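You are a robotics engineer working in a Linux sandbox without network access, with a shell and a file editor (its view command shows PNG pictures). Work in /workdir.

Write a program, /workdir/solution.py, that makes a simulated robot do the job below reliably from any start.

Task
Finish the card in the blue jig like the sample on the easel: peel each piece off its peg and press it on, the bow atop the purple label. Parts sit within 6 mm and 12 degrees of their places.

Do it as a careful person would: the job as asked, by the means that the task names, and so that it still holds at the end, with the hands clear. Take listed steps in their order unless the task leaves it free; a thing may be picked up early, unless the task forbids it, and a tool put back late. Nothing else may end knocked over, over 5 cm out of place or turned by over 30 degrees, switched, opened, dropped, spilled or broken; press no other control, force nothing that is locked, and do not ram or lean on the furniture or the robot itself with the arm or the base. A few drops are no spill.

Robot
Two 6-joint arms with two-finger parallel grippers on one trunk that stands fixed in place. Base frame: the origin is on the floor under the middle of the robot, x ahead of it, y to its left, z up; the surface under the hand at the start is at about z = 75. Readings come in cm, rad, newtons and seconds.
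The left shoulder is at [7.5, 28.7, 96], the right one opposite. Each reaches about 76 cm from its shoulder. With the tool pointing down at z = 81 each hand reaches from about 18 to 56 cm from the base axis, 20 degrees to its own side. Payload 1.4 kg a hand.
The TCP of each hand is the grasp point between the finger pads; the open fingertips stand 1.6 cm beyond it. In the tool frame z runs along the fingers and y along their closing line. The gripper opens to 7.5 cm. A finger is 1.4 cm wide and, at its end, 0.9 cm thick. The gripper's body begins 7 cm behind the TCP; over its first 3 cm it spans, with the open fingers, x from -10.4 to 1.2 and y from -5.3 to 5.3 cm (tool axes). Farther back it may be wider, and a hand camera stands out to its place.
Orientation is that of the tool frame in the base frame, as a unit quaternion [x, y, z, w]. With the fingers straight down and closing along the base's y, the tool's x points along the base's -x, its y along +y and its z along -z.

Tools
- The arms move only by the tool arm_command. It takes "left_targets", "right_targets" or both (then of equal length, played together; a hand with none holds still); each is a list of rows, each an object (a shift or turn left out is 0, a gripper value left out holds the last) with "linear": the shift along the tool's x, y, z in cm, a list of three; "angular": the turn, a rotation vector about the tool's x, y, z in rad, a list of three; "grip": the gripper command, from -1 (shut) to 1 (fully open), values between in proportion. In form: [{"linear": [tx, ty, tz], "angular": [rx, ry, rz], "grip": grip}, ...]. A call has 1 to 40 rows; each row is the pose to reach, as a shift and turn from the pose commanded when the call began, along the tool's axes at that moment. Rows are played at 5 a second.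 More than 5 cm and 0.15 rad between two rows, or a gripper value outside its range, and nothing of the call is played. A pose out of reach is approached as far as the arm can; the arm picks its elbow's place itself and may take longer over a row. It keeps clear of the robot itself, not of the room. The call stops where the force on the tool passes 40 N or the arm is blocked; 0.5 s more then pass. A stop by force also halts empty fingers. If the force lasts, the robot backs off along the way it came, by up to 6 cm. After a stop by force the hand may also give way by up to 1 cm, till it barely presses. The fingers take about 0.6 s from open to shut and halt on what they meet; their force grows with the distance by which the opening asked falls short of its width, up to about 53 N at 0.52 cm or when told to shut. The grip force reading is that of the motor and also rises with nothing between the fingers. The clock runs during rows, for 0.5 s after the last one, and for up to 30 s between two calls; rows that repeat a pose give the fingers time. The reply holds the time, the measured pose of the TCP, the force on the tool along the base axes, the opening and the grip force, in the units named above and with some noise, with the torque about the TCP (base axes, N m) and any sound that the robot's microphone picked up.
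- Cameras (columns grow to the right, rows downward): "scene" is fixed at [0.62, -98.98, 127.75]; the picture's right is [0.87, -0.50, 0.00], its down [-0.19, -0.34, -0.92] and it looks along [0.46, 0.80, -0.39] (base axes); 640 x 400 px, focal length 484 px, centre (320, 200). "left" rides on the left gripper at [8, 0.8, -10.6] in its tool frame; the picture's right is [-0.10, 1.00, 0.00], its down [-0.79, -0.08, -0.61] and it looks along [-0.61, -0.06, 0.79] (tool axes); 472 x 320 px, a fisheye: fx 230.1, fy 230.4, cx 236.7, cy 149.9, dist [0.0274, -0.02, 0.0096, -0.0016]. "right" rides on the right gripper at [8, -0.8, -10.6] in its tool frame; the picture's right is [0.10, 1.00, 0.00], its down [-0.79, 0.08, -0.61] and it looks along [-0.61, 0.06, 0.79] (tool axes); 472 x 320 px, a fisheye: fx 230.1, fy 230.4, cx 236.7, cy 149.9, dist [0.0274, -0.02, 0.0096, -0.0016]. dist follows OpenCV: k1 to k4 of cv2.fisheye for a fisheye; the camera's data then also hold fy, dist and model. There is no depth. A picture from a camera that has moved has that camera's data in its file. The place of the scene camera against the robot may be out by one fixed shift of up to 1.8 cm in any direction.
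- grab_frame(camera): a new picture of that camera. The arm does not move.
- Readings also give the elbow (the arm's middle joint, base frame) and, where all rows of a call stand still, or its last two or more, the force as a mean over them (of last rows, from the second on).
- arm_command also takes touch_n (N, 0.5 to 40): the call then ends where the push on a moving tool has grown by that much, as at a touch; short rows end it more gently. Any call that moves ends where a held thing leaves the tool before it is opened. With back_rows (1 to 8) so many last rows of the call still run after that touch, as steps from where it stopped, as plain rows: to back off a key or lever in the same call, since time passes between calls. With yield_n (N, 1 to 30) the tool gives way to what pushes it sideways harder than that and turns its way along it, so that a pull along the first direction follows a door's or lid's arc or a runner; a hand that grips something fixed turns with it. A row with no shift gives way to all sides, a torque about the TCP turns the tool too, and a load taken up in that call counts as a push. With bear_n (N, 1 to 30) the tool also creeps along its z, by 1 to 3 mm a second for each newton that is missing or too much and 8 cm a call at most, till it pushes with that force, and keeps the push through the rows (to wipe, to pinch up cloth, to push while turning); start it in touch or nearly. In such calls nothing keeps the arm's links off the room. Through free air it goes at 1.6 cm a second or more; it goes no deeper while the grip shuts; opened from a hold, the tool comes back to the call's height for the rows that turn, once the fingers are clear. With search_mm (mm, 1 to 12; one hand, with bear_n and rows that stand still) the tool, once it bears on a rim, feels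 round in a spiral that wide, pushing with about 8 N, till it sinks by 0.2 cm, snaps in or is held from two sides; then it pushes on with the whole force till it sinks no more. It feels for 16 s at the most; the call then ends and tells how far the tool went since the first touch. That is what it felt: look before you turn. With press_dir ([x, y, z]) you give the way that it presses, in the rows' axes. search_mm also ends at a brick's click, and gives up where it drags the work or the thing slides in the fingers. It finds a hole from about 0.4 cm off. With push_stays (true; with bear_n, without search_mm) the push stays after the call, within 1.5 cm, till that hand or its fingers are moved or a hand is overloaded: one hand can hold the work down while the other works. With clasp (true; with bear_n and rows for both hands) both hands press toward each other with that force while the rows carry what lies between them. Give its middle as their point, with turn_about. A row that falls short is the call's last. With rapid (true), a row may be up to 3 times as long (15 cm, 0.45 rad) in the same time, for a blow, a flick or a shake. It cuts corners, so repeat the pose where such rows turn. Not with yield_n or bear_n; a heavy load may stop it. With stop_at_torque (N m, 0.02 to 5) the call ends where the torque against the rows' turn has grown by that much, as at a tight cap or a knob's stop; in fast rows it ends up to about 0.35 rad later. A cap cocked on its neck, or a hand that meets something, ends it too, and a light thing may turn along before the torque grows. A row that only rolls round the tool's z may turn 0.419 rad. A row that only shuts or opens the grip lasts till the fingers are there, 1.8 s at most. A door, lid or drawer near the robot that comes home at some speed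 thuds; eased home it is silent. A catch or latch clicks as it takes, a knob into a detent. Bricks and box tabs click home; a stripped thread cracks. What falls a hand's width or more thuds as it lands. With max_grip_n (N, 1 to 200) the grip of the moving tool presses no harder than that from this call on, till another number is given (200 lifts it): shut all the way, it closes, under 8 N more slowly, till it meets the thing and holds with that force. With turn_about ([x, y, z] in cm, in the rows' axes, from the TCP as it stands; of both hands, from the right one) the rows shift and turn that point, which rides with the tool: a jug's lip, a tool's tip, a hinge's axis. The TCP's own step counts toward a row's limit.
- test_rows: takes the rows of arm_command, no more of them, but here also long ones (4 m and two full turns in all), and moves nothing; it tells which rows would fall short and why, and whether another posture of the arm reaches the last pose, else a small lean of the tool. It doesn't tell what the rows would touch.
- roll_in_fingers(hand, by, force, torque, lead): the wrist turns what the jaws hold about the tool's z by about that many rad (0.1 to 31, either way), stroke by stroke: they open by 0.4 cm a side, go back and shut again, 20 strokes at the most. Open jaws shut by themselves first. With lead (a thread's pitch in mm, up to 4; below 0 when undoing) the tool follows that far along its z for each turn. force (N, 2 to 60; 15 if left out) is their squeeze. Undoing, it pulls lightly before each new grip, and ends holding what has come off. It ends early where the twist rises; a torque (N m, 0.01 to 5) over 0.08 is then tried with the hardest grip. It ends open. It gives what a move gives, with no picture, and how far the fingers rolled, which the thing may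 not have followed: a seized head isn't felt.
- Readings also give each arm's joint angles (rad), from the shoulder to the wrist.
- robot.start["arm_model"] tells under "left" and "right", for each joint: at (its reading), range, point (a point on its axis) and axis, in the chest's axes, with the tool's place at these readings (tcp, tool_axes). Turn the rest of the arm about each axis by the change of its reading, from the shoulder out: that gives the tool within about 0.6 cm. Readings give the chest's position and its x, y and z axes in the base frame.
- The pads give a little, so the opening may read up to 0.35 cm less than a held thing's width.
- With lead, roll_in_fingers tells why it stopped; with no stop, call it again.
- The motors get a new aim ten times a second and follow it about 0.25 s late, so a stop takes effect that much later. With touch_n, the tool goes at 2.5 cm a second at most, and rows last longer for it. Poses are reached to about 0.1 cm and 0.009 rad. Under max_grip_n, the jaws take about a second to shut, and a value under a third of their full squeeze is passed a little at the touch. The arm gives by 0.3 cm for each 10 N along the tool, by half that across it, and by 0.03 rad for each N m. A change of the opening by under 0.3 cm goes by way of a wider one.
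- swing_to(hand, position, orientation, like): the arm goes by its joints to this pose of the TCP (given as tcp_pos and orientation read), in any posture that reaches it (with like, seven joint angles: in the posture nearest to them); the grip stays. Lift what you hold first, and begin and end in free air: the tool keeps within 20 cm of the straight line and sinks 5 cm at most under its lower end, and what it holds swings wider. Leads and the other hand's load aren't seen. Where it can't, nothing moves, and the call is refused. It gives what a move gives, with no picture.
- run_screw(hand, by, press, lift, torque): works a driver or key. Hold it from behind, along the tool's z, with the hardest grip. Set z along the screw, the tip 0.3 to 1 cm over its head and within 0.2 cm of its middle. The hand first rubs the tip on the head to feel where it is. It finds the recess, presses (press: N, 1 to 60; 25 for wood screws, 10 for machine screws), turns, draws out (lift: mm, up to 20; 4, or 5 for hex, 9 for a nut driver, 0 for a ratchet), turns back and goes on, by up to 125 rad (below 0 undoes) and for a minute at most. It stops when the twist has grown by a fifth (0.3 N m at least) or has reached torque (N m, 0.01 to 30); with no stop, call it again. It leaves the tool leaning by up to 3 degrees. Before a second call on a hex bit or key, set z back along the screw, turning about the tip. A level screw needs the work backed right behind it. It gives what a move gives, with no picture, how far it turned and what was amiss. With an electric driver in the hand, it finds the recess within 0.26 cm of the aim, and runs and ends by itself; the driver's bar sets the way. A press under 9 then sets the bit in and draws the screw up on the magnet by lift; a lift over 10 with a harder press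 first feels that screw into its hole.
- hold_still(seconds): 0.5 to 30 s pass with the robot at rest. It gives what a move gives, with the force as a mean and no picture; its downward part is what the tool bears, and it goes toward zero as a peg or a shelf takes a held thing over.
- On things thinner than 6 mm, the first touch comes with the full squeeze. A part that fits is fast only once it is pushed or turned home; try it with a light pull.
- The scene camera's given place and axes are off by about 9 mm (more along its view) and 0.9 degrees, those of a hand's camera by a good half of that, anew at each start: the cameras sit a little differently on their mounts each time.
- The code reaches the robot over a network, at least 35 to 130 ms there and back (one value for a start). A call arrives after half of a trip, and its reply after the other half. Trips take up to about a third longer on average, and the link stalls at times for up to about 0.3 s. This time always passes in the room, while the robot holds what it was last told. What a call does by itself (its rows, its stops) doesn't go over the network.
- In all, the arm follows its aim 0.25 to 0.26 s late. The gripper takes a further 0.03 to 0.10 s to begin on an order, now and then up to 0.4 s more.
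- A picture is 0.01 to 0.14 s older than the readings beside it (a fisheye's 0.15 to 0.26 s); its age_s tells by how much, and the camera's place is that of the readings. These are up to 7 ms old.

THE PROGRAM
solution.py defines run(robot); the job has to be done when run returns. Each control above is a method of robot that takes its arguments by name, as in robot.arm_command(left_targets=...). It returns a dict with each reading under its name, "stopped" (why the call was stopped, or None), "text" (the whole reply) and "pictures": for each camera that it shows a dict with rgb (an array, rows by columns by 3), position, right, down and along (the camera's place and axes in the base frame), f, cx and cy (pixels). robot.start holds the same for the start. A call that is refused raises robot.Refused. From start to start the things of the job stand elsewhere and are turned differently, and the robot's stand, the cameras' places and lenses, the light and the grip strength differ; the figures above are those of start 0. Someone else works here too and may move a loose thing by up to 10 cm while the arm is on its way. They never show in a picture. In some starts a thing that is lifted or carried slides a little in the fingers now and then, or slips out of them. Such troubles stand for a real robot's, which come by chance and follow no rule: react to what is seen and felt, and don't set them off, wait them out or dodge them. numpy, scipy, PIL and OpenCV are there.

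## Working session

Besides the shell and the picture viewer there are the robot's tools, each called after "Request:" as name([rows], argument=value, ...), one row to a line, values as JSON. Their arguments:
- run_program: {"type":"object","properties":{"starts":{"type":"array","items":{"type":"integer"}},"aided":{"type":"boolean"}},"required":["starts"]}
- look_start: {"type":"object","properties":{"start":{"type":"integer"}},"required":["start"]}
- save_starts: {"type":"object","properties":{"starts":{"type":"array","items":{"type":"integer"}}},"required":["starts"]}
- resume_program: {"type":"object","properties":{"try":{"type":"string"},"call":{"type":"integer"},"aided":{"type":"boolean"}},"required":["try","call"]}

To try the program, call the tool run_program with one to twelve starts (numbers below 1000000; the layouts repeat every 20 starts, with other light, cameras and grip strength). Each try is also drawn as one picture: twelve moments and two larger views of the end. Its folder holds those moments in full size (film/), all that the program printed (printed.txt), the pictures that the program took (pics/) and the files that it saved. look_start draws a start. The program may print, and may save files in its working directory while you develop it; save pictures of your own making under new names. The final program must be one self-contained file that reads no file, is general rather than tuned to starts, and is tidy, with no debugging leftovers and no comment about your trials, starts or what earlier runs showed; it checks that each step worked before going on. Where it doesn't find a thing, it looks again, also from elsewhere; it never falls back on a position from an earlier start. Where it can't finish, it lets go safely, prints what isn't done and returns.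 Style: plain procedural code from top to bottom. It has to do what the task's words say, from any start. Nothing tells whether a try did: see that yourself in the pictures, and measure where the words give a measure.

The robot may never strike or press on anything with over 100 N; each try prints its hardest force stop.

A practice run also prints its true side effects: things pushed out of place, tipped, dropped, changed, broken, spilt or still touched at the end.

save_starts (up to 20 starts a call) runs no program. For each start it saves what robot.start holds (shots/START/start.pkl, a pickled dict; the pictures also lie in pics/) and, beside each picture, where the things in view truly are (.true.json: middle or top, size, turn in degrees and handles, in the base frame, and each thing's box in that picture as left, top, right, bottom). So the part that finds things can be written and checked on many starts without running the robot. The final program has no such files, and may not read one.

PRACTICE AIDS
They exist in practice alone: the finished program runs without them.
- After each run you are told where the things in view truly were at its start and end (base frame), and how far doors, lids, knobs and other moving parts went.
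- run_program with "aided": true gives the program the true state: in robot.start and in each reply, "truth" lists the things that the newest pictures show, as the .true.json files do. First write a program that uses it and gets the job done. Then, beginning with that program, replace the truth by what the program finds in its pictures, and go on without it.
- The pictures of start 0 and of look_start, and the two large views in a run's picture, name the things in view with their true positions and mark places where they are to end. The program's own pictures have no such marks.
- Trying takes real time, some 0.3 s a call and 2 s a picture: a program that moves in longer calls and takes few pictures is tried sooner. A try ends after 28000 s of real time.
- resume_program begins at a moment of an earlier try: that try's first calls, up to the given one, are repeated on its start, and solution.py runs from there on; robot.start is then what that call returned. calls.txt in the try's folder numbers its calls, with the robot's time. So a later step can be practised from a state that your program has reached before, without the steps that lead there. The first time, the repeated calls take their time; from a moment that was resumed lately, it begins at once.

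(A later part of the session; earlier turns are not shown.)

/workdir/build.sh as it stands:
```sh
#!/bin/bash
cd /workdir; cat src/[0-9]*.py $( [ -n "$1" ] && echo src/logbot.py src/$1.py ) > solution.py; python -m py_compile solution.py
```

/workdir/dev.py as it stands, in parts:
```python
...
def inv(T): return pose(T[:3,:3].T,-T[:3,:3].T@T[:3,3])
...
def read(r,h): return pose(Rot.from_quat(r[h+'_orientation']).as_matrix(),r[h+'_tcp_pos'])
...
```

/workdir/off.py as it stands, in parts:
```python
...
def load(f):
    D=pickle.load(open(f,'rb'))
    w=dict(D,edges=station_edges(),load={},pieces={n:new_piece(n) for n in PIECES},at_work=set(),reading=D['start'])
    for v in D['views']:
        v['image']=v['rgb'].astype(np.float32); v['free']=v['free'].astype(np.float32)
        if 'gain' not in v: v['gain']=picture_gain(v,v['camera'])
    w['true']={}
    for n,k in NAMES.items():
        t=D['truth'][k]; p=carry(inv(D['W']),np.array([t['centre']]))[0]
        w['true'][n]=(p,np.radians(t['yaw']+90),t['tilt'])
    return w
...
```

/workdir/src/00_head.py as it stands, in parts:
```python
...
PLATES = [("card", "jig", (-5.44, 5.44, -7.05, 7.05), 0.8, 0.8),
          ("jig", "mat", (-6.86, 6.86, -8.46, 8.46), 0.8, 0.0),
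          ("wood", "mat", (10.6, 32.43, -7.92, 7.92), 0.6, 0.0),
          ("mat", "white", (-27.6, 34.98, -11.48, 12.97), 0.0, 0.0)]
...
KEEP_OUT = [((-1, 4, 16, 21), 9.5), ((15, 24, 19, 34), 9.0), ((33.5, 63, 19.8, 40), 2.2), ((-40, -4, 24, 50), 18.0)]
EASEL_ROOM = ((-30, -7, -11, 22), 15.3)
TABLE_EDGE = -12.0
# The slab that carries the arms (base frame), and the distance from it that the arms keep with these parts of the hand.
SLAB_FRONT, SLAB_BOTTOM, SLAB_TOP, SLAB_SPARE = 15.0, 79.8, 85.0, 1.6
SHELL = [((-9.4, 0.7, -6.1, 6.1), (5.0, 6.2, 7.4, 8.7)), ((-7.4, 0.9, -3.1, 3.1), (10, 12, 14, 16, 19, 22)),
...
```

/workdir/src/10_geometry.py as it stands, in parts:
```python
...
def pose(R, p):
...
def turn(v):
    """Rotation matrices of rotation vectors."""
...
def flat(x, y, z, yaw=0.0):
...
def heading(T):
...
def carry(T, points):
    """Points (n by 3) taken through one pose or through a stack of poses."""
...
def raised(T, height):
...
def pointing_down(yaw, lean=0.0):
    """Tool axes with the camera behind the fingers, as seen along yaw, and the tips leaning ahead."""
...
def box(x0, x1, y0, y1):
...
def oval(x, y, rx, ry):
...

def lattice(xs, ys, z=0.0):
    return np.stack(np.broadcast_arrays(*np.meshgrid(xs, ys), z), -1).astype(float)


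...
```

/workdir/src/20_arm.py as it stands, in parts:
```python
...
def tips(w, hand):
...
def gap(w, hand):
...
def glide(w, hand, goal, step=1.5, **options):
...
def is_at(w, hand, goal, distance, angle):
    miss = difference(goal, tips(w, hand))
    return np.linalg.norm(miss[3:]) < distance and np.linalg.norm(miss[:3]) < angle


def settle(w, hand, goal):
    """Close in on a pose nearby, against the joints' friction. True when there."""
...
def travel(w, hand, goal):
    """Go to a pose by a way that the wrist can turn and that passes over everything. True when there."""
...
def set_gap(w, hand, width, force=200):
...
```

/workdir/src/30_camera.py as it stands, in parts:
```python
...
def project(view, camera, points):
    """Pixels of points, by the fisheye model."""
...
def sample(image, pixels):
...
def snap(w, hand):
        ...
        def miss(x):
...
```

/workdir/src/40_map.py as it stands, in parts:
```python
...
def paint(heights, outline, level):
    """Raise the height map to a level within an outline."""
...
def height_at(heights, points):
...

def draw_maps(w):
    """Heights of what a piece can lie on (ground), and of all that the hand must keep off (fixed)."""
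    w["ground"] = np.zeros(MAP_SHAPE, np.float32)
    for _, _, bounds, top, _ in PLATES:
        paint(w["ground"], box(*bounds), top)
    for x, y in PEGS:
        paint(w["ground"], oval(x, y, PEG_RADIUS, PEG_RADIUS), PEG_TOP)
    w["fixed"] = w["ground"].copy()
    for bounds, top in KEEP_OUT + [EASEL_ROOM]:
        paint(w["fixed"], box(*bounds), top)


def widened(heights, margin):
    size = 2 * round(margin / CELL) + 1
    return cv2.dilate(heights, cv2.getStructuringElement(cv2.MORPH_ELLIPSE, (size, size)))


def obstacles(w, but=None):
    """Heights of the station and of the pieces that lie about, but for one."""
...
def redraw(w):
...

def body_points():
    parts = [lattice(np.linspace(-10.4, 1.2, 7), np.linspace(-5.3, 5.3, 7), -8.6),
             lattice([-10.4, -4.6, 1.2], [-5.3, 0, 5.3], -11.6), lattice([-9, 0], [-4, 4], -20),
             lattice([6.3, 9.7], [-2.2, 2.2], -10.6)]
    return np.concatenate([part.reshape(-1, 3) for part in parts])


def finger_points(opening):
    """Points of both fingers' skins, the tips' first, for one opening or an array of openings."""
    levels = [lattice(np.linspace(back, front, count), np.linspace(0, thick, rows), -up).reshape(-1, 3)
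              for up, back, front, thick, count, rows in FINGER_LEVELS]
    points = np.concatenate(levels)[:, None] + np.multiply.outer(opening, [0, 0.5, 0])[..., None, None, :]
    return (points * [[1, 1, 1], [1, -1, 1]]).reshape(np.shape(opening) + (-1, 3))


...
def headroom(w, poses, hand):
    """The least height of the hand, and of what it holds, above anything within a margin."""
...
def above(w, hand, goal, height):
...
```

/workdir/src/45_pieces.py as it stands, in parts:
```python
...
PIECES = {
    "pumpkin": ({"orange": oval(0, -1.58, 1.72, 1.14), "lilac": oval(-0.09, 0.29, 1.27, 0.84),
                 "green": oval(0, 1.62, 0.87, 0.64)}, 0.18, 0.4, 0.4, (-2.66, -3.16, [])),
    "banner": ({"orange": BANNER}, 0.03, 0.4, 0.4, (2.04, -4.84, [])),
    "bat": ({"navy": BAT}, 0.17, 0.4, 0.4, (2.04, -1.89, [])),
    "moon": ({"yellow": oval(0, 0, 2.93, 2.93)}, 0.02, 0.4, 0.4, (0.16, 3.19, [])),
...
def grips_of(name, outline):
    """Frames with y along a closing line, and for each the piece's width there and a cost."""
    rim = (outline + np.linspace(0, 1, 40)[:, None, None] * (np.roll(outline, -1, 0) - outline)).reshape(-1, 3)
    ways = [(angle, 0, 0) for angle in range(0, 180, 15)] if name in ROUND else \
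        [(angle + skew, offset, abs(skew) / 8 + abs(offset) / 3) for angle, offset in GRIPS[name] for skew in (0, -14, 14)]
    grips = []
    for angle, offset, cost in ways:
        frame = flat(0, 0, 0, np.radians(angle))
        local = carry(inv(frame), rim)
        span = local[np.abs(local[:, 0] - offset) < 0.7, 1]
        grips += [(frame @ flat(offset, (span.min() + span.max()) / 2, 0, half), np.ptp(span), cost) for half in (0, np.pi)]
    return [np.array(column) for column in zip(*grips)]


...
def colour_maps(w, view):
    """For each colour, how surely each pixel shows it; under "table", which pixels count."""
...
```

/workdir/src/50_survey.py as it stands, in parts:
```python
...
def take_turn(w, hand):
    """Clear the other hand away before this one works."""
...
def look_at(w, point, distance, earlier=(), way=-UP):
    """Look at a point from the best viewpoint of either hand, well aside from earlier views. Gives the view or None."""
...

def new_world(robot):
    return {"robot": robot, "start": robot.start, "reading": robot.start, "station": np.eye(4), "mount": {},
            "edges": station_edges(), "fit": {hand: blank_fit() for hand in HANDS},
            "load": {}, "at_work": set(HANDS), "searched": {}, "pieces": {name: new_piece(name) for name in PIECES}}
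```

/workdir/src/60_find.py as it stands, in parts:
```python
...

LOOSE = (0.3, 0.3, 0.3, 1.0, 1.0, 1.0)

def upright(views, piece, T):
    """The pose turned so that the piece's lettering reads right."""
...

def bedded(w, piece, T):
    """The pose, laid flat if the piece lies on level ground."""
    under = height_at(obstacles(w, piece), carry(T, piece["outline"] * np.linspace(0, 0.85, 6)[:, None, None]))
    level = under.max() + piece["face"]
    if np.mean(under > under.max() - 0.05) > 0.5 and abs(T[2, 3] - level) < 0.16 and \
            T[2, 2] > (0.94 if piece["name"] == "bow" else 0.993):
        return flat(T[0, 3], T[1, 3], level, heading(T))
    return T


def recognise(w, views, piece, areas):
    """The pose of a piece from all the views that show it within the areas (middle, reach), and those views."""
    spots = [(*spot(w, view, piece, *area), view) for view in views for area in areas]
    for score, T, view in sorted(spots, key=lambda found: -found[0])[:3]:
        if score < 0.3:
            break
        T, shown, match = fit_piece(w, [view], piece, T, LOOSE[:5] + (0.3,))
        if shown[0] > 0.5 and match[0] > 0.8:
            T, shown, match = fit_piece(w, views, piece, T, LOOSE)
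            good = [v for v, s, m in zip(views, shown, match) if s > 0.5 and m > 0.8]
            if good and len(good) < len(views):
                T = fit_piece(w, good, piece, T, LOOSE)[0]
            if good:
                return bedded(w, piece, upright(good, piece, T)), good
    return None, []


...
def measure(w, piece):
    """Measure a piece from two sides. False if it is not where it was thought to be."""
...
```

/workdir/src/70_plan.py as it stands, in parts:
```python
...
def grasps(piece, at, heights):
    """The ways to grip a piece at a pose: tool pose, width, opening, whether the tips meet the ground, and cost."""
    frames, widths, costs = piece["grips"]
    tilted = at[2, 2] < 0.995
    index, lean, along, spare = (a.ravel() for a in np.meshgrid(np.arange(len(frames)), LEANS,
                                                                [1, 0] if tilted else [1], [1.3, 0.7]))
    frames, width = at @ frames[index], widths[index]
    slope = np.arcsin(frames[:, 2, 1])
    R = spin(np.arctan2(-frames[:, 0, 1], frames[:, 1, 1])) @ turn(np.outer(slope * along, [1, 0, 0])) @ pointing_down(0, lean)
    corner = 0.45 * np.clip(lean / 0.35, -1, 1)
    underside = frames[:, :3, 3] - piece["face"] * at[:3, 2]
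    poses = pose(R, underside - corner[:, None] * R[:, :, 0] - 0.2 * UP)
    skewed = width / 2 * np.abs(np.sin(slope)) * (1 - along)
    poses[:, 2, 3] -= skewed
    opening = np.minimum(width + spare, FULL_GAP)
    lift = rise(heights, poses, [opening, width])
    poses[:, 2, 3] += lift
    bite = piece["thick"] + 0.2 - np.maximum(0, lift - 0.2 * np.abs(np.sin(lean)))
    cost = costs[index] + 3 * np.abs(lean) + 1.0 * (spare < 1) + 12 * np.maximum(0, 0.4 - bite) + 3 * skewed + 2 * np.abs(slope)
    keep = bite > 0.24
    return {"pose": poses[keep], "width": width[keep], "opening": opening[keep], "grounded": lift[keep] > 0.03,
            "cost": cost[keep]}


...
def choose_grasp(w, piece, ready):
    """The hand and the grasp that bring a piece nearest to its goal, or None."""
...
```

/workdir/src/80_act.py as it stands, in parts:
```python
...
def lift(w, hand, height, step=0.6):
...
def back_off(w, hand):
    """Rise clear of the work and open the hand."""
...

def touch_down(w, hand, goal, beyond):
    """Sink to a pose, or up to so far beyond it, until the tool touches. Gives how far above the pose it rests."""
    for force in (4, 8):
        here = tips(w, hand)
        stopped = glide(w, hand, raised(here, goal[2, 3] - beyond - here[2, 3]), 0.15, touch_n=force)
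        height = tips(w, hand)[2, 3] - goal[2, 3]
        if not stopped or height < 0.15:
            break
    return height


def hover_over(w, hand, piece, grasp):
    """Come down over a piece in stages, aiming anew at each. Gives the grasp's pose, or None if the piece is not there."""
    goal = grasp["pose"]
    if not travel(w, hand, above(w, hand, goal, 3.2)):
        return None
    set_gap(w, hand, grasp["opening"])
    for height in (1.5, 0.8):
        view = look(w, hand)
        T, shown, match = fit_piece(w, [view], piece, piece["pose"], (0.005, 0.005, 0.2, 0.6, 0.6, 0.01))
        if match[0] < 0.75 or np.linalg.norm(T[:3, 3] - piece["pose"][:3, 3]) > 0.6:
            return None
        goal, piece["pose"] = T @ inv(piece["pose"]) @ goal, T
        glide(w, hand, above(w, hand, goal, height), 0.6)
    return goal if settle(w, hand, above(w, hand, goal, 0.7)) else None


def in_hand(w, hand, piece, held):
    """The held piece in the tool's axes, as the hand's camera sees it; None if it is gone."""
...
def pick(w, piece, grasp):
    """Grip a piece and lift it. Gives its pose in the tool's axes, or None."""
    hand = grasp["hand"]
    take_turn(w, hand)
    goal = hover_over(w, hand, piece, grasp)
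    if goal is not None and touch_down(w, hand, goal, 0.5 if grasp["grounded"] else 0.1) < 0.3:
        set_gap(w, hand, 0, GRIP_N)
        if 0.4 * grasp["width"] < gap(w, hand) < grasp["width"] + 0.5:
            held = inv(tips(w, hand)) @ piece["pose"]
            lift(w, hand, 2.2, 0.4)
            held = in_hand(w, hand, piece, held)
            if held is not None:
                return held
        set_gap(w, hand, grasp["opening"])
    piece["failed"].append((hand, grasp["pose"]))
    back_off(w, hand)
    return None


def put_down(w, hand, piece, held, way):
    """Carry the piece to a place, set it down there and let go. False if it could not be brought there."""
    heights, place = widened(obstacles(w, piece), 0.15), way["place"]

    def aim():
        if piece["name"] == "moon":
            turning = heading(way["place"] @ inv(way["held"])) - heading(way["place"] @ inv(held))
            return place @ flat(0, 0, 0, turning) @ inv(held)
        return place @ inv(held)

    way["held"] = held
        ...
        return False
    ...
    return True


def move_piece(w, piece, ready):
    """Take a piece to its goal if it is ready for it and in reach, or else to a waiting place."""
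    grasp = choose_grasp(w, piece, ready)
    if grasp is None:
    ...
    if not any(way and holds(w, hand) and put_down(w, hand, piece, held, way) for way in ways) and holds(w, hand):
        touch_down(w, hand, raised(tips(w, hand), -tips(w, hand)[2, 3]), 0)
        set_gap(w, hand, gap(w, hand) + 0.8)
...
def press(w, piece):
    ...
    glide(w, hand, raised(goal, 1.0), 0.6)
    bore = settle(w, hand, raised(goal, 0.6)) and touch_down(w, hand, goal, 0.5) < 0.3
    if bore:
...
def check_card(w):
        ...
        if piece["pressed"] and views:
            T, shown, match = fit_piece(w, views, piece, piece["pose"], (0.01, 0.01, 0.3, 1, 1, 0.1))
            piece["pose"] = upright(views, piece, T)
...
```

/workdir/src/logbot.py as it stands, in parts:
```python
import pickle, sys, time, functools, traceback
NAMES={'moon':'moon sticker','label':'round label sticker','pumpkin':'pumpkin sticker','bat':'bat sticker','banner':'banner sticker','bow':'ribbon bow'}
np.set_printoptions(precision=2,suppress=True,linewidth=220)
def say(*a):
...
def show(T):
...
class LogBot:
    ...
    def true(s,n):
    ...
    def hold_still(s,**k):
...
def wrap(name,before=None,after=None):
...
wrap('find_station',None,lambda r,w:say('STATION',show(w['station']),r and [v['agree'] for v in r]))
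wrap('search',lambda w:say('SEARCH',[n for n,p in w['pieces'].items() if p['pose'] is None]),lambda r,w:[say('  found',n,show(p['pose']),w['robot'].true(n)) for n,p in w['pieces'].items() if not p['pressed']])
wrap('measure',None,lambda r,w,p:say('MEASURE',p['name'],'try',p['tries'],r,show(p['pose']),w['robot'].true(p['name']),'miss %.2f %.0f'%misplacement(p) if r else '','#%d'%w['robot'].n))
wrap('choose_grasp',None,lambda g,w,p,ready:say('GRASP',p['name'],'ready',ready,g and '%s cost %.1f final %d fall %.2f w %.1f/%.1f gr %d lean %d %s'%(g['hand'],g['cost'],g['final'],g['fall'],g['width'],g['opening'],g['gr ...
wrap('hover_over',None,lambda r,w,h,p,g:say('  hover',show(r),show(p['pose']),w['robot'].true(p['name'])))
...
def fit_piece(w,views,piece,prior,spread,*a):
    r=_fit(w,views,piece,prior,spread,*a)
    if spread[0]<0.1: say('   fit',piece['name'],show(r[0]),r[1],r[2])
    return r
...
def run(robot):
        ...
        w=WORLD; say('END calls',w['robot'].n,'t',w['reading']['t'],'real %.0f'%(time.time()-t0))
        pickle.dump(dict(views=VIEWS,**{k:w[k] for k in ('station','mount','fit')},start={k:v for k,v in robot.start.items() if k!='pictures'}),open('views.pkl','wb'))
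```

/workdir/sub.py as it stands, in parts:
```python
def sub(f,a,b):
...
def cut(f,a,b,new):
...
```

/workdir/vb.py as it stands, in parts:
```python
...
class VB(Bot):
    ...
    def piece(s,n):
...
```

```bash
cd /workdir && cat > /tmp/p.py <<'E'
from sub import *
sub('src/00_head.py','''EASEL_ROOM = ((-30, -7, -11, 22), 15.3)
''','''EASEL_ROOM = ((-30, -7, -11, 22), 15.3)
# The easel about the middle of its foot: half width, half depth, height, and the slope and middle of the sample.
EASEL_X, EASEL_Y, EASEL_TOP, SAMPLE_SLOPE, SAMPLE_MIDDLE = 6.8, 6.1, 15.0, 0.956, (0, -1.32, 6.28)
''')
cut('src/40_map.py','''    for bounds, top in KEEP_OUT + [EASEL_ROOM]:''','\n\ndef widened','''    for bounds, top in KEEP_OUT + [EASEL_ROOM] * (w["easel"] is None):
        paint(w["fixed"], box(*bounds), top)
    for y in np.arange(-EASEL_Y, EASEL_Y, 0.4) if w["easel"] is not None else []:
        face = SAMPLE_MIDDLE[2] + (y - SAMPLE_MIDDLE[1]) * np.tan(SAMPLE_SLOPE)
        outline = np.c_[box(-EASEL_X, EASEL_X, y, EASEL_Y), np.zeros(4)]
        paint(w["fixed"], carry(w["easel"], outline), min(face + 2.5, EASEL_TOP))
    redraw(w)
''')
cut('src/40_map.py','def body_points():','\n\ndef finger_points','''def body_points():
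    """Points round the gripper's body, the wrist and the camera."""
    rims = [((-10.4, 1.2, -5.3, 5.3), (8.6, 11.6)), ((-9, 1.2, -4, 4), (15, 20)), ((1.2, 9.7, -2.2, 2.2), (10.6, 15))]
    return np.concatenate([np.c_[rim, np.full(len(rim), -up)] for bounds, levels in rims for up in levels
                           for rim in [along_rim(box(*bounds), 1.6)]])
''')
sub('src/10_geometry.py','''def lattice(''','''def along_rim(corners, step):
    """Points round a polygon, at most a step apart."""
    return np.concatenate([np.linspace(a, b, int(np.linalg.norm(b - a) / step) + 1, endpoint=False)
                           for a, b in zip(corners, np.roll(corners, -1, 0))])


def lattice(''')
sub('src/45_pieces.py','''    rim = (outline + np.linspace(0, 1, 40)[:, None, None] * (np.roll(outline, -1, 0) - outline)).reshape(-1, 3)
''','''    rim = along_rim(outline, 0.05)
''')
sub('src/50_survey.py','''def new_world(robot):''','''def easel_match(w, views, easels):
    """For each pose of the easel, how well the views show the sample on it (up to 1)."""
    rim = along_rim(box(*PLATES[0][2]), 1.0)
    marks = [("yellow", 0.4, oval(*PIECES["moon"][4][:2], 2.6, 2.6)[::4], 0.4),
             ("orange", 0.4, oval(*PIECES["banner"][4][:2], 1.8, 0.5)[::4], 0.2),
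             ("dark", 0.0, 0.88 * rim, 0.4), ("dark", 0.0, 1.08 * rim, -0.4)]
    face, score = easels @ pose(turn([SAMPLE_SLOPE, 0, 0]), SAMPLE_MIDDLE), 0
    for colour, height, points, weight in marks:
        points, seen, shown = carry(face, np.c_[points, np.full(len(points), height)]), 0, 2
        for view in views:
            pixels = project(view, view["camera"], points)
            seen += sample(cv2.GaussianBlur(colour_maps(w, view)[colour], (0, 0), 2) * view["free"], pixels).sum(1)
            shown += sample(view["free"], pixels).sum(1)
        score += weight * seen / shown
    return score


def find_easel(w):
    """Find where the easel stands, so that the hands can work beside it."""
    views, best = [], np.array([-17.0, 3.0, -0.1])
    for way in [(0, 0.45, -0.89), (0.2, 0.3, -0.93), (-0.3, 0.5, -0.81), (0, 0.1, -0.99)]:
        views += filter(None, [look_at(w, np.array([*best[:2], 7.0]), 24, way=np.array(way))])
        found = np.array([-18.0, 5.0, -0.1])
        for step, counts in [(1.0, (8, 14, 10)), (0.25, (4, 4, 4))]:
            offsets = np.stack(np.meshgrid(*(np.arange(-n, n + 1) for n in counts)), -1).reshape(-1, 3)
            x, y, yaw = (found + step * offsets * [1, 1, 0.08]).T
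            match = easel_match(w, views, flat(x, y, 0, yaw))
            found = np.c_[x, y, yaw][np.argmax(match)]
        if np.max(match) > 0.3 and np.linalg.norm(found - best) < 1.0:
            w["easel"] = flat(found[0], found[1], 0, found[2])
            break
        best = found
    draw_maps(w)


def new_world(robot):''')
sub('src/50_survey.py','"load": {}, "at_work"','"easel": None, "load": {}, "at_work"')
sub('src/80_act.py','''        draw_maps(w)
        redraw(w)
''','''        draw_maps(w)
        find_easel(w)
''')
sub('off.py',"w=dict(D,edges","w=dict(D,easel=None,edges")
E
PYTHONPATH=. python /tmp/p.py && cat > /tmp/a.py <<'E'
exec(open('/workdir/off.py').read())
for f in sorted(glob.glob('/workdir/runs/020_*/easel.pkl')):
    w=load(f); t=w['truth']['sample easel']; p=carry(inv(w['W']),np.array([t['centre']]))[0]
    for views in (w['views'][:1],w['views']):
        found = np.array([-18.0, 5.0, -0.1])
        for step, counts in [(1.0, (8, 14, 10)), (0.25, (4, 4, 4))]:
            offsets = np.stack(np.meshgrid(*(np.arange(-n, n + 1) for n in counts)), -1).reshape(-1, 3)
            x, y, yaw = (found + step * offsets * [1, 1, 0.08]).T
            match = easel_match(w, views, flat(x, y, 0, yaw))
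            found = np.c_[x, y, yaw][np.argmax(match)]
        print(f[14:26],found*[1,1,57.3],'%.2f'%match.max(),'true',p[:2],t['yaw']+90)
print(len(body_points()))
E
python /tmp/a.py
```

```text
020_start0/e [-18.    13.    11.46] 0.60 true [-18.   12.7] 14.0
020_start0/e [-18.25  12.75  14.9 ] 0.59 true [-18.   12.7] 14.0
020_start14/ [-15.5    8.75 -20.63] 0.53 true [-15.3   8.7] -21.0
020_start14/ [-15.75   8.75 -19.48] 0.48 true [-15.3   8.7] -21.0
020_start16/ [-20.    -2.25 -13.75] 0.31 true [-19.7  -1.8] -15.0
020_start16/ [-20.    -2.25 -13.75] 0.21 true [-19.7  -1.8] -15.0
020_start17/ [-15.    -1.5    3.44] 0.54 true [-14.8  -1.6] 4.0
020_start17/ [-14.75  -1.75   5.73] 0.43 true [-14.8  -1.6] 4.0
020_start5/e [-18.25  10.   -33.23] 0.37 true [-17.9   9.8] -34.0
020_start5/e [-18.5   10.   -33.23] 0.34 true [-17.9   9.8] -34.0
148
```

```bash
cd /workdir && cat > /tmp/p.py <<'E'
from sub import *
sub('src/50_survey.py','np.max(match) > 0.3 and','np.max(match) > 0.2 and')
cut('src/80_act.py','def touch_down(','\n\ndef hover_over','''def touch_down(w, hand, goal):
    """Sink to a pose until the tool is there or bears on something. Gives how far above the pose it rests."""
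    for _ in range(5):
        stopped = glide(w, hand, raised(goal, -0.1), 0.2)
        height, push = tips(w, hand)[2, 3] - goal[2, 3], w["reading"][hand + "_contact_force"][2]
        if stopped or height < 0.02 or push > (4 if height < 0.15 else 9):
            break
    return height
''')
sub('src/80_act.py','touch_down(w, hand, goal, 0.5 if grasp["grounded"] else 0.1) < 0.3','touch_down(w, hand, goal) < 0.2')
cut('src/80_act.py','    heights, place = widened(obstacles(w, piece), 0.15), way["place"]','\n\ndef move_piece','''    place = raised(way["place"], way["fall"])
    if not travel(w, hand, above(w, hand, place @ inv(held), 2.0)):
        return False
    for height in (1.0, 0.55):
        held = in_hand(w, hand, piece, held)
        if held is None:
            return False
        glide(w, hand, above(w, hand, place @ inv(held), height), 0.5)
    if not settle(w, hand, above(w, hand, place @ inv(held), 0.5)):
        return False
    touch_down(w, hand, place @ inv(held))
    set_gap(w, hand, gap(w, hand) + 0.8)
    piece["pose"] = raised(tips(w, hand) @ held, -way["fall"])
    return True
''')
sub('src/80_act.py','touch_down(w, hand, raised(tips(w, hand), -tips(w, hand)[2, 3]), 0)','touch_down(w, hand, raised(tips(w, hand), 0.3 - headroom(w, tips(w, hand), hand)))')
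sub('src/80_act.py','touch_down(w, hand, goal, 0.5) < 0.3','touch_down(w, hand, goal) < 0.35')
sub('src/70_plan.py','''"opening": opening[keep], "grounded": lift[keep] > 0.03,
            "cost": cost[keep]}''','''"opening": opening[keep], "cost": cost[keep]}''')
sub('src/70_plan.py','opening, whether the tips meet the ground, and cost','opening and cost')
sub('src/logbot.py'," gr %d lean"," lean"); sub('src/logbot.py',"g['grounded'],","")
sub('src/20_arm.py','return np.linalg.norm(miss[3:]) < distance','return np.linalg.norm(miss[3:] * [1, 1, 0.6]) < distance')
cut('src/60_find.py','def bedded(','\n\ndef recognise','''def bedded(w, views, piece, T):
    """The pose, laid flat if the piece lies on level ground."""
    under = height_at(obstacles(w, piece), carry(T, piece["outline"] * np.linspace(0, 0.85, 6)[:, None, None]))
    level, borne = under.max() + piece["face"], np.mean(under > under.max() - 0.05)
    if borne > 0.5 and -0.3 < T[2, 3] - level < 0.16 and T[2, 2] > (0.94 if borne > 0.9 or piece["name"] == "bow" else 0.993):
        return fit_piece(w, views, piece, flat(T[0, 3], T[1, 3], level, heading(T)), LEVEL)[0]
    return T
''')
sub('src/60_find.py','LOOSE = (0.3, 0.3, 0.3, 1.0, 1.0, 1.0)','LOOSE, LEVEL = (0.3, 0.3, 0.3, 1.0, 1.0, 1.0), (1e-4, 1e-4, 0.3, 0.6, 0.6, 1e-3)')
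sub('src/60_find.py','bedded(w, piece, upright(good, piece, T))','upright(good, piece, bedded(w, good, piece, T))')
sub('src/60_find.py','bedded(w, piece, T)','bedded(w, views, piece, T)')
sub('src/80_act.py','(0.005, 0.005, 0.2, 0.6, 0.6, 0.01)','LEVEL')
sub('src/80_act.py','(0.01, 0.01, 0.3, 1, 1, 0.1)','LEVEL')
sub('src/logbot.py',"wrap('search',","wrap('find_easel',None,lambda r,w:say('EASEL',show(w['easel']),w['robot'].true('easel')))\nwrap('search',")
sub('src/logbot.py',"'bow':'ribbon bow'}","'bow':'ribbon bow','easel':'sample easel'}")
sub('src/logbot.py',"('station','mount','fit')","('station','mount','fit','easel')")
sub('src/logbot.py',"if spread[0]<0.1:","if spread[0]<0.1 and len(views)==1:")
E
PYTHONPATH=. python /tmp/p.py && cat > src/bond.py <<'E'
def run(robot):
    D=pickle.load(open('/workdir/runs/019_start2/views.pkl','rb'))
    w=new_world(robot); w.update(start=D['start'],station=D['station'],mount=D['mount'],fit=D['fit'],at_work={'left'},easel=flat(-17,0,0,0))
    draw_maps(w); p=w['pieces']['pumpkin']; p['pose']=flat(-2.78,-3.12,1.2,0.01)
    hand='left'
    goal=p['pose']@flat(0,-1.4,-0.4)@pose(pointing_down(np.pi/2),[0,0,0])
    goal=hover_over(w,hand,p,dict(pose=goal,opening=5.0))
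    touch_down(w,hand,goal); set_gap(w,hand,0,18)
    for k in range(8):
        lift(w,hand,0.25,0.15); w['robot'].hold_still(seconds=1)
        if k%2: snap(w,hand); say('TRUE',w['robot'].true('pumpkin'),w['robot'].truth['bare black card'])
    set_gap(w,hand,6); lift(w,hand,2)
E
./build.sh bond; grep -i -A3 '"name": "pumpkin\|"name": "bat\|"name": "banner\|"name": "ribbon' shots/2/pics/*scene*.true.json | head -5 | cut -c1-1500; sed -n 84,98p runs/019_start2/calls.txt
```

```text
{"time_s": 0.0, "things": [{"name": "moon sticker", "centre": [44.8, 19.1, 76.0], "size": [5.9, 5.9, 0.4], "yaw": -88.0, "tilt": 0, "foot_top_z": [75.8, 76.2], "box": [201, 250, 235, 265]}, {"name": "round label sticker", "centre": [27.9, -3.0, 75.7], "size": [3.6, 3.6, 0.4], "yaw": -57.0, "tilt": 15, "foot_top_z": [74.8, 76.5], "box": [352, 232, 365, 240]}, {"name": "pumpkin sticker", "centre": [37.4, -1.1, 75.8], "size": [3.8, 5.9, 0.4], "yaw": 16.0, "tilt": 0, "foot_top_z": [75.6, 76.0], "box": [304, 225, 325, 237]}, {"name": "bat sticker", "centre": [30.5, 16.1, 75.7], "size": [4.8, 2.8, 0.4], "yaw": -144.0, "tilt": 15, "foot_top_z": [74.8, 76.5], "box": [282, 262, 310, 275]}, {"name": "banner sticker", "centre": [28.0, -9.6, 75.2], "size": [5.0, 1.6, 0.4], "yaw": -170.0, "tilt": 0, "foot_top_z": [75.0, 75.4], "box": [361, 226, 373, 231]}, {"name": "ribbon bow", "centre": [29.7, 10.5, 76.0], "size": [3.4, 2.0, 0.8], "yaw": 22.0, "tilt": 0, "foot_top_z": [75.6, 76.4], "box": [307, 255, 327, 261]}, {"name": "bare black card", "centre": [36.5, 26.0, 75.7], "size": [10.8, 14.0, 0.2], "yaw": -90.0, "tilt": 0, "foot_top_z": [75.6, 75.8], "box": [177, 264, 286, 309]}, {"name": "glue stick cap", "centre": [55.0, 24.5, 82.8], "size": [2.2, 2.2, 2.4], "yaw": 90.0, "tilt": 0, "foot_top_z": [81.6, 84.0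], "box": [142, 212, 157, 229]}, {"name": "sample easel", "centre": [42.4, 41.5, 82.5], "size": [13.0, 12.2, 14.9], "yaw": -91.0, "tilt": 0, "foot_top_z": [75.0, 89.9], "box": [49, 204,
84 162.6 s hold_still
85 162.7 s grab_frame
86 169.8 s arm_command
87 171.0 s hold_still
88 171.1 s grab_frame
89 177.4 s arm_command
90 178.9 s arm_command
91 180.7 s arm_command
92 181.8 s arm_command
93 183.0 s arm_command
94 185.0 s arm_command
95 189.6 s arm_command
96 191.7 s arm_command
97 193.9 s arm_command
98 198.4 s arm_command
```

Request:
resume_program(try="019_start2", call=97, aided=true)

```text
start 2: the program ran to its end; ended at 236 s after 32 calls; force stops 0; side effects: none; picture: runs/021_start2/film.png
truly, at the start (base frame, cm): moon sticker middle [44.8, 19.1, 76.0], turned -88.0 degrees; round label sticker middle [27.9, -3.0, 75.7], turned -57.0 degrees; pumpkin sticker middle [37.4, -1.1, 75.8], turned 16.0 degrees; bat sticker middle [30.5, 16.1, 75.7], turned -144.0 degrees; banner sticker middle [28.0, -9.6, 75.2], turned -170.0 degrees; ribbon bow middle [29.7, 10.5, 76.0], turned 22.0 degrees; bare black card middle [36.5, 26.0, 75.7], turned -90.0 degrees; glue stick cap middle [55.0, 24.5, 82.8], turned 90.0 degrees; sample easel middle [42.4, 41.5, 82.5], turned -91.0 degrees; glue stick middle [55.0, 24.5, 79.0], turned 90.0 degrees; punch lever middle [62.8, 6.5, 80.4], turned to -0.0 degrees (shut 0.0, open 17.0); circle punch middle [63.0, 6.5, 77.3], turned 90.0 degrees; purple card strip middle [67.0, 15.5, 75.0], turned 93.0 degrees
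truly, at the end (base frame, cm): moon sticker middle [44.8, 19.1, 76.0], turned -88.0 degrees; round label sticker middle [27.9, -3.0, 75.7], turned -57.0 degrees; pumpkin sticker middle [37.6, -1.7, 75.8], turned 15.0 degrees; bat sticker middle [30.5, 16.1, 75.7], turned -144.0 degrees; banner sticker middle [28.0, -9.6, 75.2], turned -170.0 degrees; ribbon bow middle [29.7, 10.5, 76.0], turned 22.0 degrees; bare black card middle [36.5, 26.0, 75.7], turned -90.0 degrees; sample easel middle [42.4, 41.5, 82.5], turned -90.0 degrees; glue stick cap middle [55.0, 24.5, 82.8], turned 90.0 degrees; glue stick middle [55.0, 24.5, 79.0], turned 90.0 degrees; circle punch middle [63.0, 6.5, 77.3], turned 90.0 degrees; purple card strip middle [67.0, 15.5, 75.0], turned 93.0 degrees; punch lever middle [62.8, 6.5, 80.4], turned to -0.0 degrees (shut 0.0, open 17.0); tablet middle [66.5, -22.4, 75.8], turned 90.0 degrees; bare acrylic block middle [69.9, -42.1, 75.9], turned 130.0 degrees
truly, parts that move: punch lever turns from 0 (shut) to 17 (open) degrees: -0 at the start, -0 to -0 on the way, -0 at the end
```

Request:
resume_program(try="019_start2", call=84, aided=true)

```text
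start 2: the program ran to its end; ended at 207 s after 32 calls; force stops 0; side effects: none; picture: runs/022_start2/film.png
truly, at the start (base frame, cm): moon sticker middle [44.8, 19.1, 76.0], turned -88.0 degrees; round label sticker middle [27.9, -3.0, 75.7], turned -57.0 degrees; pumpkin sticker middle [37.4, -1.1, 75.8], turned 16.0 degrees; bat sticker middle [30.5, 16.1, 75.7], turned -144.0 degrees; banner sticker middle [28.0, -9.6, 75.2], turned -170.0 degrees; ribbon bow middle [29.7, 10.5, 76.0], turned 22.0 degrees; bare black card middle [36.5, 26.0, 75.7], turned -90.0 degrees; glue stick cap middle [55.0, 24.5, 82.8], turned 90.0 degrees; sample easel middle [42.4, 41.5, 82.5], turned -91.0 degrees; glue stick middle [55.0, 24.5, 79.0], turned 90.0 degrees; punch lever middle [62.8, 6.5, 80.4], turned to -0.0 degrees (shut 0.0, open 17.0); circle punch middle [63.0, 6.5, 77.3], turned 90.0 degrees; purple card strip middle [67.0, 15.5, 75.0], turned 93.0 degrees
truly, at the end (base frame, cm): moon sticker middle [44.8, 19.1, 76.0], turned -88.0 degrees; round label sticker middle [27.9, -3.0, 75.7], turned -57.0 degrees; pumpkin sticker middle [37.6, -1.7, 75.8], turned 15.0 degrees; bat sticker middle [30.5, 16.1, 75.7], turned -144.0 degrees; banner sticker middle [28.0, -9.6, 75.2], turned -170.0 degrees; ribbon bow middle [29.7, 10.5, 76.0], turned 22.0 degrees; bare black card middle [36.5, 26.0, 75.7], turned -90.0 degrees; sample easel middle [42.4, 41.5, 82.5], turned -91.0 degrees; glue stick cap middle [55.0, 24.5, 82.8], turned 90.0 degrees; glue stick middle [55.0, 24.5, 79.0], turned 90.0 degrees; circle punch middle [63.0, 6.5, 77.3], turned 90.0 degrees; purple card strip middle [67.0, 15.5, 75.0], turned 93.0 degrees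; punch lever middle [62.8, 6.5, 80.4], turned to -0.0 degrees (shut 0.0, open 17.0); tablet middle [66.5, -22.4, 75.8], turned 90.0 degrees; bare acrylic block middle [69.9, -42.1, 75.9], turned 130.0 degrees
truly, parts that move: punch lever turns from 0 (shut) to 17 (open) degrees: -0 at the start, -0 to -0 on the way, -0 at the end
```

```bash
cd /workdir && cat > src/bond.py <<'E'
def pull(w,p,tag,grip=18,n=6):
    hand='left'; take_turn(w,hand)
    g=choose_grasp(w,p,True)
    if g is None: return
    hand=g['hand']; goal=hover_over(w,hand,p,g)
    touch_down(w,hand,goal); set_gap(w,hand,0,grip)
    say('PULL',tag,p['name'])
    for k in range(n):
        lift(w,hand,0.25,0.15)
        if k%2: snap(w,hand); say('TRUE',w['robot'].true(p['name']),w['robot'].truth['bare black card']['centre'],w['reading'][hand+'_contact_force'],gap(w,hand),show(tips(w,hand)))
    touch_down(w,hand,goal)
    set_gap(w,hand,gap(w,hand)+0.8); back_off(w,hand); measure(w,p)
_press=press
def press(w,p):
    if p['name']=='pumpkin': pull(w,p,'before')
    r=_press(w,p)
    pull(w,p,'after')
    if p['name']=='pumpkin': 
        r=_press(w,p); pull(w,p,'after2',50)
    raise SystemExit
_run2=run
def run(robot):
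    try: _run2(robot)
    except SystemExit: pass
E
./build.sh bond
```

```text
(no output)
```

Request:
run_program(starts=[2], aided=true)

```text
start 2: the program ran to its end; ended at 330 s after 193 calls; force stops 0; side effects: none; picture: runs/023_start2/film.png
truly, at the start (base frame, cm): moon sticker middle [44.8, 19.1, 76.0], turned -88.0 degrees; round label sticker middle [27.9, -3.0, 75.7], turned -57.0 degrees; pumpkin sticker middle [37.4, -1.1, 75.8], turned 16.0 degrees; bat sticker middle [30.5, 16.1, 75.7], turned -144.0 degrees; banner sticker middle [28.0, -9.6, 75.2], turned -170.0 degrees; ribbon bow middle [29.7, 10.5, 76.0], turned 22.0 degrees; bare black card middle [36.5, 26.0, 75.7], turned -90.0 degrees; glue stick cap middle [55.0, 24.5, 82.8], turned 90.0 degrees; sample easel middle [42.4, 41.5, 82.5], turned -91.0 degrees; glue stick middle [55.0, 24.5, 79.0], turned 90.0 degrees; punch lever middle [62.8, 6.5, 80.4], turned to -0.0 degrees (shut 0.0, open 17.0); circle punch middle [63.0, 6.5, 77.3], turned 90.0 degrees; purple card strip middle [67.0, 15.5, 75.0], turned 93.0 degrees
truly, at the end (base frame, cm): moon sticker middle [44.8, 19.1, 76.0], turned -88.0 degrees; round label sticker middle [27.9, -3.0, 75.7], turned -57.0 degrees; pumpkin sticker middle [33.7, 28.5, 76.0], turned -90.0 degrees; bat sticker middle [30.5, 16.1, 75.7], turned -144.0 degrees; banner sticker middle [28.0, -9.6, 75.2], turned -170.0 degrees; ribbon bow middle [29.7, 10.5, 76.0], turned 22.0 degrees; bare black card middle [36.5, 26.0, 75.7], turned -90.0 degrees; sample easel middle [42.4, 41.5, 82.5], turned -91.0 degrees; glue stick cap middle [55.0, 24.5, 82.8], turned 90.0 degrees; glue stick middle [55.0, 24.5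, 79.0], turned 90.0 degrees; circle punch middle [63.0, 6.5, 77.3], turned 90.0 degrees; punch lever middle [62.8, 6.5, 80.4], turned to -0.0 degrees (shut 0.0, open 17.0); purple card strip middle [67.0, 15.5, 75.0], turned 93.0 degrees; tablet middle [66.5, -22.4, 75.8], turned 90.0 degrees; bare acrylic block middle [69.9, -42.1, 75.9], turned 130.0 degrees
truly, parts that move: punch lever turns from 0 (shut) to 17 (open) degrees: -0 at the start, -0 to -0 on the way, -0 at the end; press crank turns from 0 (shut) to 1440 (open) degrees: 0 at the start, 0 to 0 on the way, 0 at the end; steel roller turns from -10 (shut) to 1100 (open) degrees: 0 at the start, 0 to 0 on the way, 0 at the end; tablet power key slides from 0 (shut) to 2 (open) mm: -0 at the start, -0 to -0 on the way, -0 at the end
```

```bash
cd /workdir && d=$(ls -d runs/* | tail -1); grep '^[A-Z]' $d/log.txt | cut -c1-190; sed -n '/^PULL after /,/^MEAS/p' $d/log.txt | cut -c1-200
```

```text
STATION (36.55 26.16 74.61 y-91 t0) [461, 348, 426, 449, 535, 386]
EASEL (-15.25 5.75 0.00 y-1 t0) true(-15.5 5.9 7.5 y-1 t0)
SEARCH ['pumpkin', 'banner', 'bat', 'moon', 'label', 'bow']
MEASURE pumpkin try 1 True (27.10 0.87 1.00 y106 t0) true(27.1 0.9 0.8 y106 t0) miss 30.03 106 #34
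GRASP pumpkin ready True left cost 0.9 final 1 fall 0.00 w 5.8/7.1 lean 0 (27.09 0.86 0.65 y-74 t0)
PICK pumpkin FAILED #45
MEASURE pumpkin try 2 True (27.10 0.87 1.00 y106 t0) true(27.1 0.9 0.8 y106 t0) miss 30.03 106 #51
GRASP pumpkin ready True left cost 2.0 final 1 fall 0.00 w 5.8/7.1 lean 29 (26.98 1.24 0.90 y-74 t30)
PICK pumpkin ok #64
PUT pumpkin ok (-2.64 -3.27 1.15 y-0 t0) #73
MEASURE pumpkin try 3 True (-2.66 -3.14 1.20 y1 t0) true(-2.6 -3.1 1.0 y1 t0) miss 0.02 1 #81
GRASP pumpkin ready True left cost 0.4 final 1 fall 0.00 w 5.8/7.1 lean 0 (-2.66 -3.12 0.80 y1 t0)
PULL before pumpkin
TRUE true(-2.6 -3.1 1.2 y1 t0) [36.5, 26.0, 75.7] [0.0, -0.3, -1.7] 5.81 (-2.57 -3.12 1.10 y1 t0)
TRUE true(-2.6 -3.2 1.6 y1 t0) [36.5, 26.0, 75.7] [0.3, 1.7, -2.7] 5.81 (-2.56 -3.22 1.55 y1 t0)
TRUE true(-2.6 -3.1 2.2 y1 t0) [36.5, 26.0, 75.7] [0.2, 0.5, -1.0] 5.81 (-2.60 -3.13 2.12 y1 t0)
MEASURE pumpkin try 3 True (-2.63 -3.13 1.20 y1 t0) true(-2.6 -3.1 1.0 y1 t0) miss 0.05 1 #113
PRESS pumpkin True #123
GRASP pumpkin ready True left cost 0.4 final 1 fall 0.00 w 5.8/7.1 lean 0 (-2.63 -3.11 0.80 y1 t0)
PULL after pumpkin
TRUE true(-2.6 -3.1 1.3 y1 t0) [36.5, 26.0, 75.7] [0.0, -0.5, -2.2] 5.81 (-2.67 -3.16 1.08 y1 t0)
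TRUE true(-2.6 -3.1 1.6 y1 t0) [36.5, 26.0, 75.7] [-0.1, 0.8, -2.1] 5.81 (-2.69 -3.20 1.45 y1 t0)
TRUE true(-2.6 -3.0 2.2 y1 t0) [36.5, 26.0, 75.7] [-0.1, 0.5, -1.2] 5.81 (-2.71 -3.00 2.05 y1 t0)
MEASURE pumpkin try 3 True (-2.66 -3.29 1.20 y1 t0) true(-2.6 -3.3 1.0 y0 t0) miss 0.13 1 #153
PRESS pumpkin True #163
GRASP pumpkin ready True left cost 0.4 final 1 fall 0.00 w 5.8/7.1 lean 0 (-2.66 -3.28 0.80 y1 t0)
PULL after2 pumpkin
TRUE true(-2.5 -3.2 1.2 y0 t0) [36.5, 26.0, 75.7] [1.4, 0.1, -1.6] 5.75 (-2.63 -3.26 1.08 y1 t0)
TRUE true(-2.5 -3.2 1.7 y0 t0) [36.5, 26.0, 75.7] [0.5, -0.1, -1.7] 5.75 (-2.63 -3.21 1.56 y1 t0)
TRUE true(-2.5 -3.2 2.2 y0 t0) [36.5, 26.0, 75.7] [0.4, -0.4, -1.4] 5.75 (-2.63 -3.24 2.04 y1 t0)
MEASURE pumpkin try 3 True (-2.55 -2.84 1.20 y-0 t0) true(-2.5 -2.8 1.0 y0 t0) miss 0.33 0 #193
CRASH Traceback (most recent call last):
SystemExit
END calls 193 t 329.4 real 253
PULL after pumpkin
    #134 l n3 [ 0.    0.01 -0.25] -> (-2.70 -3.11 0.87 y1 t0) F [ 1  0 -2] gap 5.81 15.0  
    #135 l n3 [ 0.    0.01 -0.25] -> (-2.67 -3.16 1.08 y1 t0) F [ 0  0 -2] gap 5.81 14.9  
TRUE true(-2.6 -3.1 1.3 y1 t0) [36.5, 26.0, 75.7] [0.0, -0.5, -2.2] 5.81 (-2.67 -3.16 1.08 y1 t0)
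    #137 l n3 [ 0.    0.01 -0.25] -> (-2.69 -3.17 1.32 y1 t0) F [ 3  0 -4] gap 5.81 14.9  
    #138 l n3 [ 0.    0.01 -0.25] -> (-2.69 -3.20 1.45 y1 t0) F [ 0  1 -2] gap 5.81 14.6  
TRUE true(-2.6 -3.1 1.6 y1 t0) [36.5, 26.0, 75.7] [-0.1, 0.8, -2.1] 5.81 (-2.69 -3.20 1.45 y1 t0)
    #140 l n3 [ 0.    0.01 -0.25] -> (-2.70 -3.11 1.77 y1 t0) F [ 0  0 -2] gap 5.81 15.4  
    #141 l n3 [ 0.    0.01 -0.25] -> (-2.71 -3.00 2.05 y1 t0) F [ 0  0 -1] gap 5.81 14.4  
TRUE true(-2.6 -3.0 2.2 y1 t0) [36.5, 26.0, 75.7] [-0.1, 0.5, -1.2] 5.81 (-2.71 -3.00 2.05 y1 t0)
    #143 l n8 [0.08 0.06 1.35] -> (-2.64 -3.22 0.86 y1 t0) F [0 0 3] gap 5.81 14.6  
    #144 l n2 [ 0.01 -0.11  0.15] -> (-2.64 -3.26 0.77 y1 t0) F [-3  0  5] gap 5.83 14.7  
  touch -0.03
    #145 l n2 [] max_g=200 -> (-2.61 -3.61 0.80 y1 t1) F [-3  1  7] gap 6.58 0.2  
    #146 l n7 [ 0.03  0.18 -3.2 ] -> (-2.71 -3.10 3.78 y1 t0) F [ 0  0 -1] gap 6.6 0.1  
    #147 l n2 [] max_g=200 -> (-2.71 -3.09 3.83 y1 t0) F [ 0  0 -2] gap 7.49 0.1  
    #148 l n5 [-2.99 -0.67 -2.52] -> (-5.52 -2.31 6.25 y0 t0) F [ 0  0 -2] gap 7.49 0.2  
   look #150 l agree 217/96 (-5.45 -2.30 6.30 y0 t0) rest [-0.11 -0.45  0.06  0.06 -0.08  0.08]
   fit pumpkin (-2.64 -3.28 1.20 y1 t0) [1.] [0.95]
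    #151 l n19 [ 3.62 -0.7  -0.5 ] -> (-1.45 -1.87 7.00 y-105 t15) F [1 1 0] gap 7.49 0.1  
   look #153 l agree 358/224 (-1.44 -1.90 7.01 y-105 t15) rest [-0.19 -0.21 -0.   -0.02 -0.    0.01]
MEASURE pumpkin try 3 True (-2.66 -3.29 1.20 y1 t0) true(-2.6 -3.3 1.0 y0 t0) miss 0.13 1 #153
```

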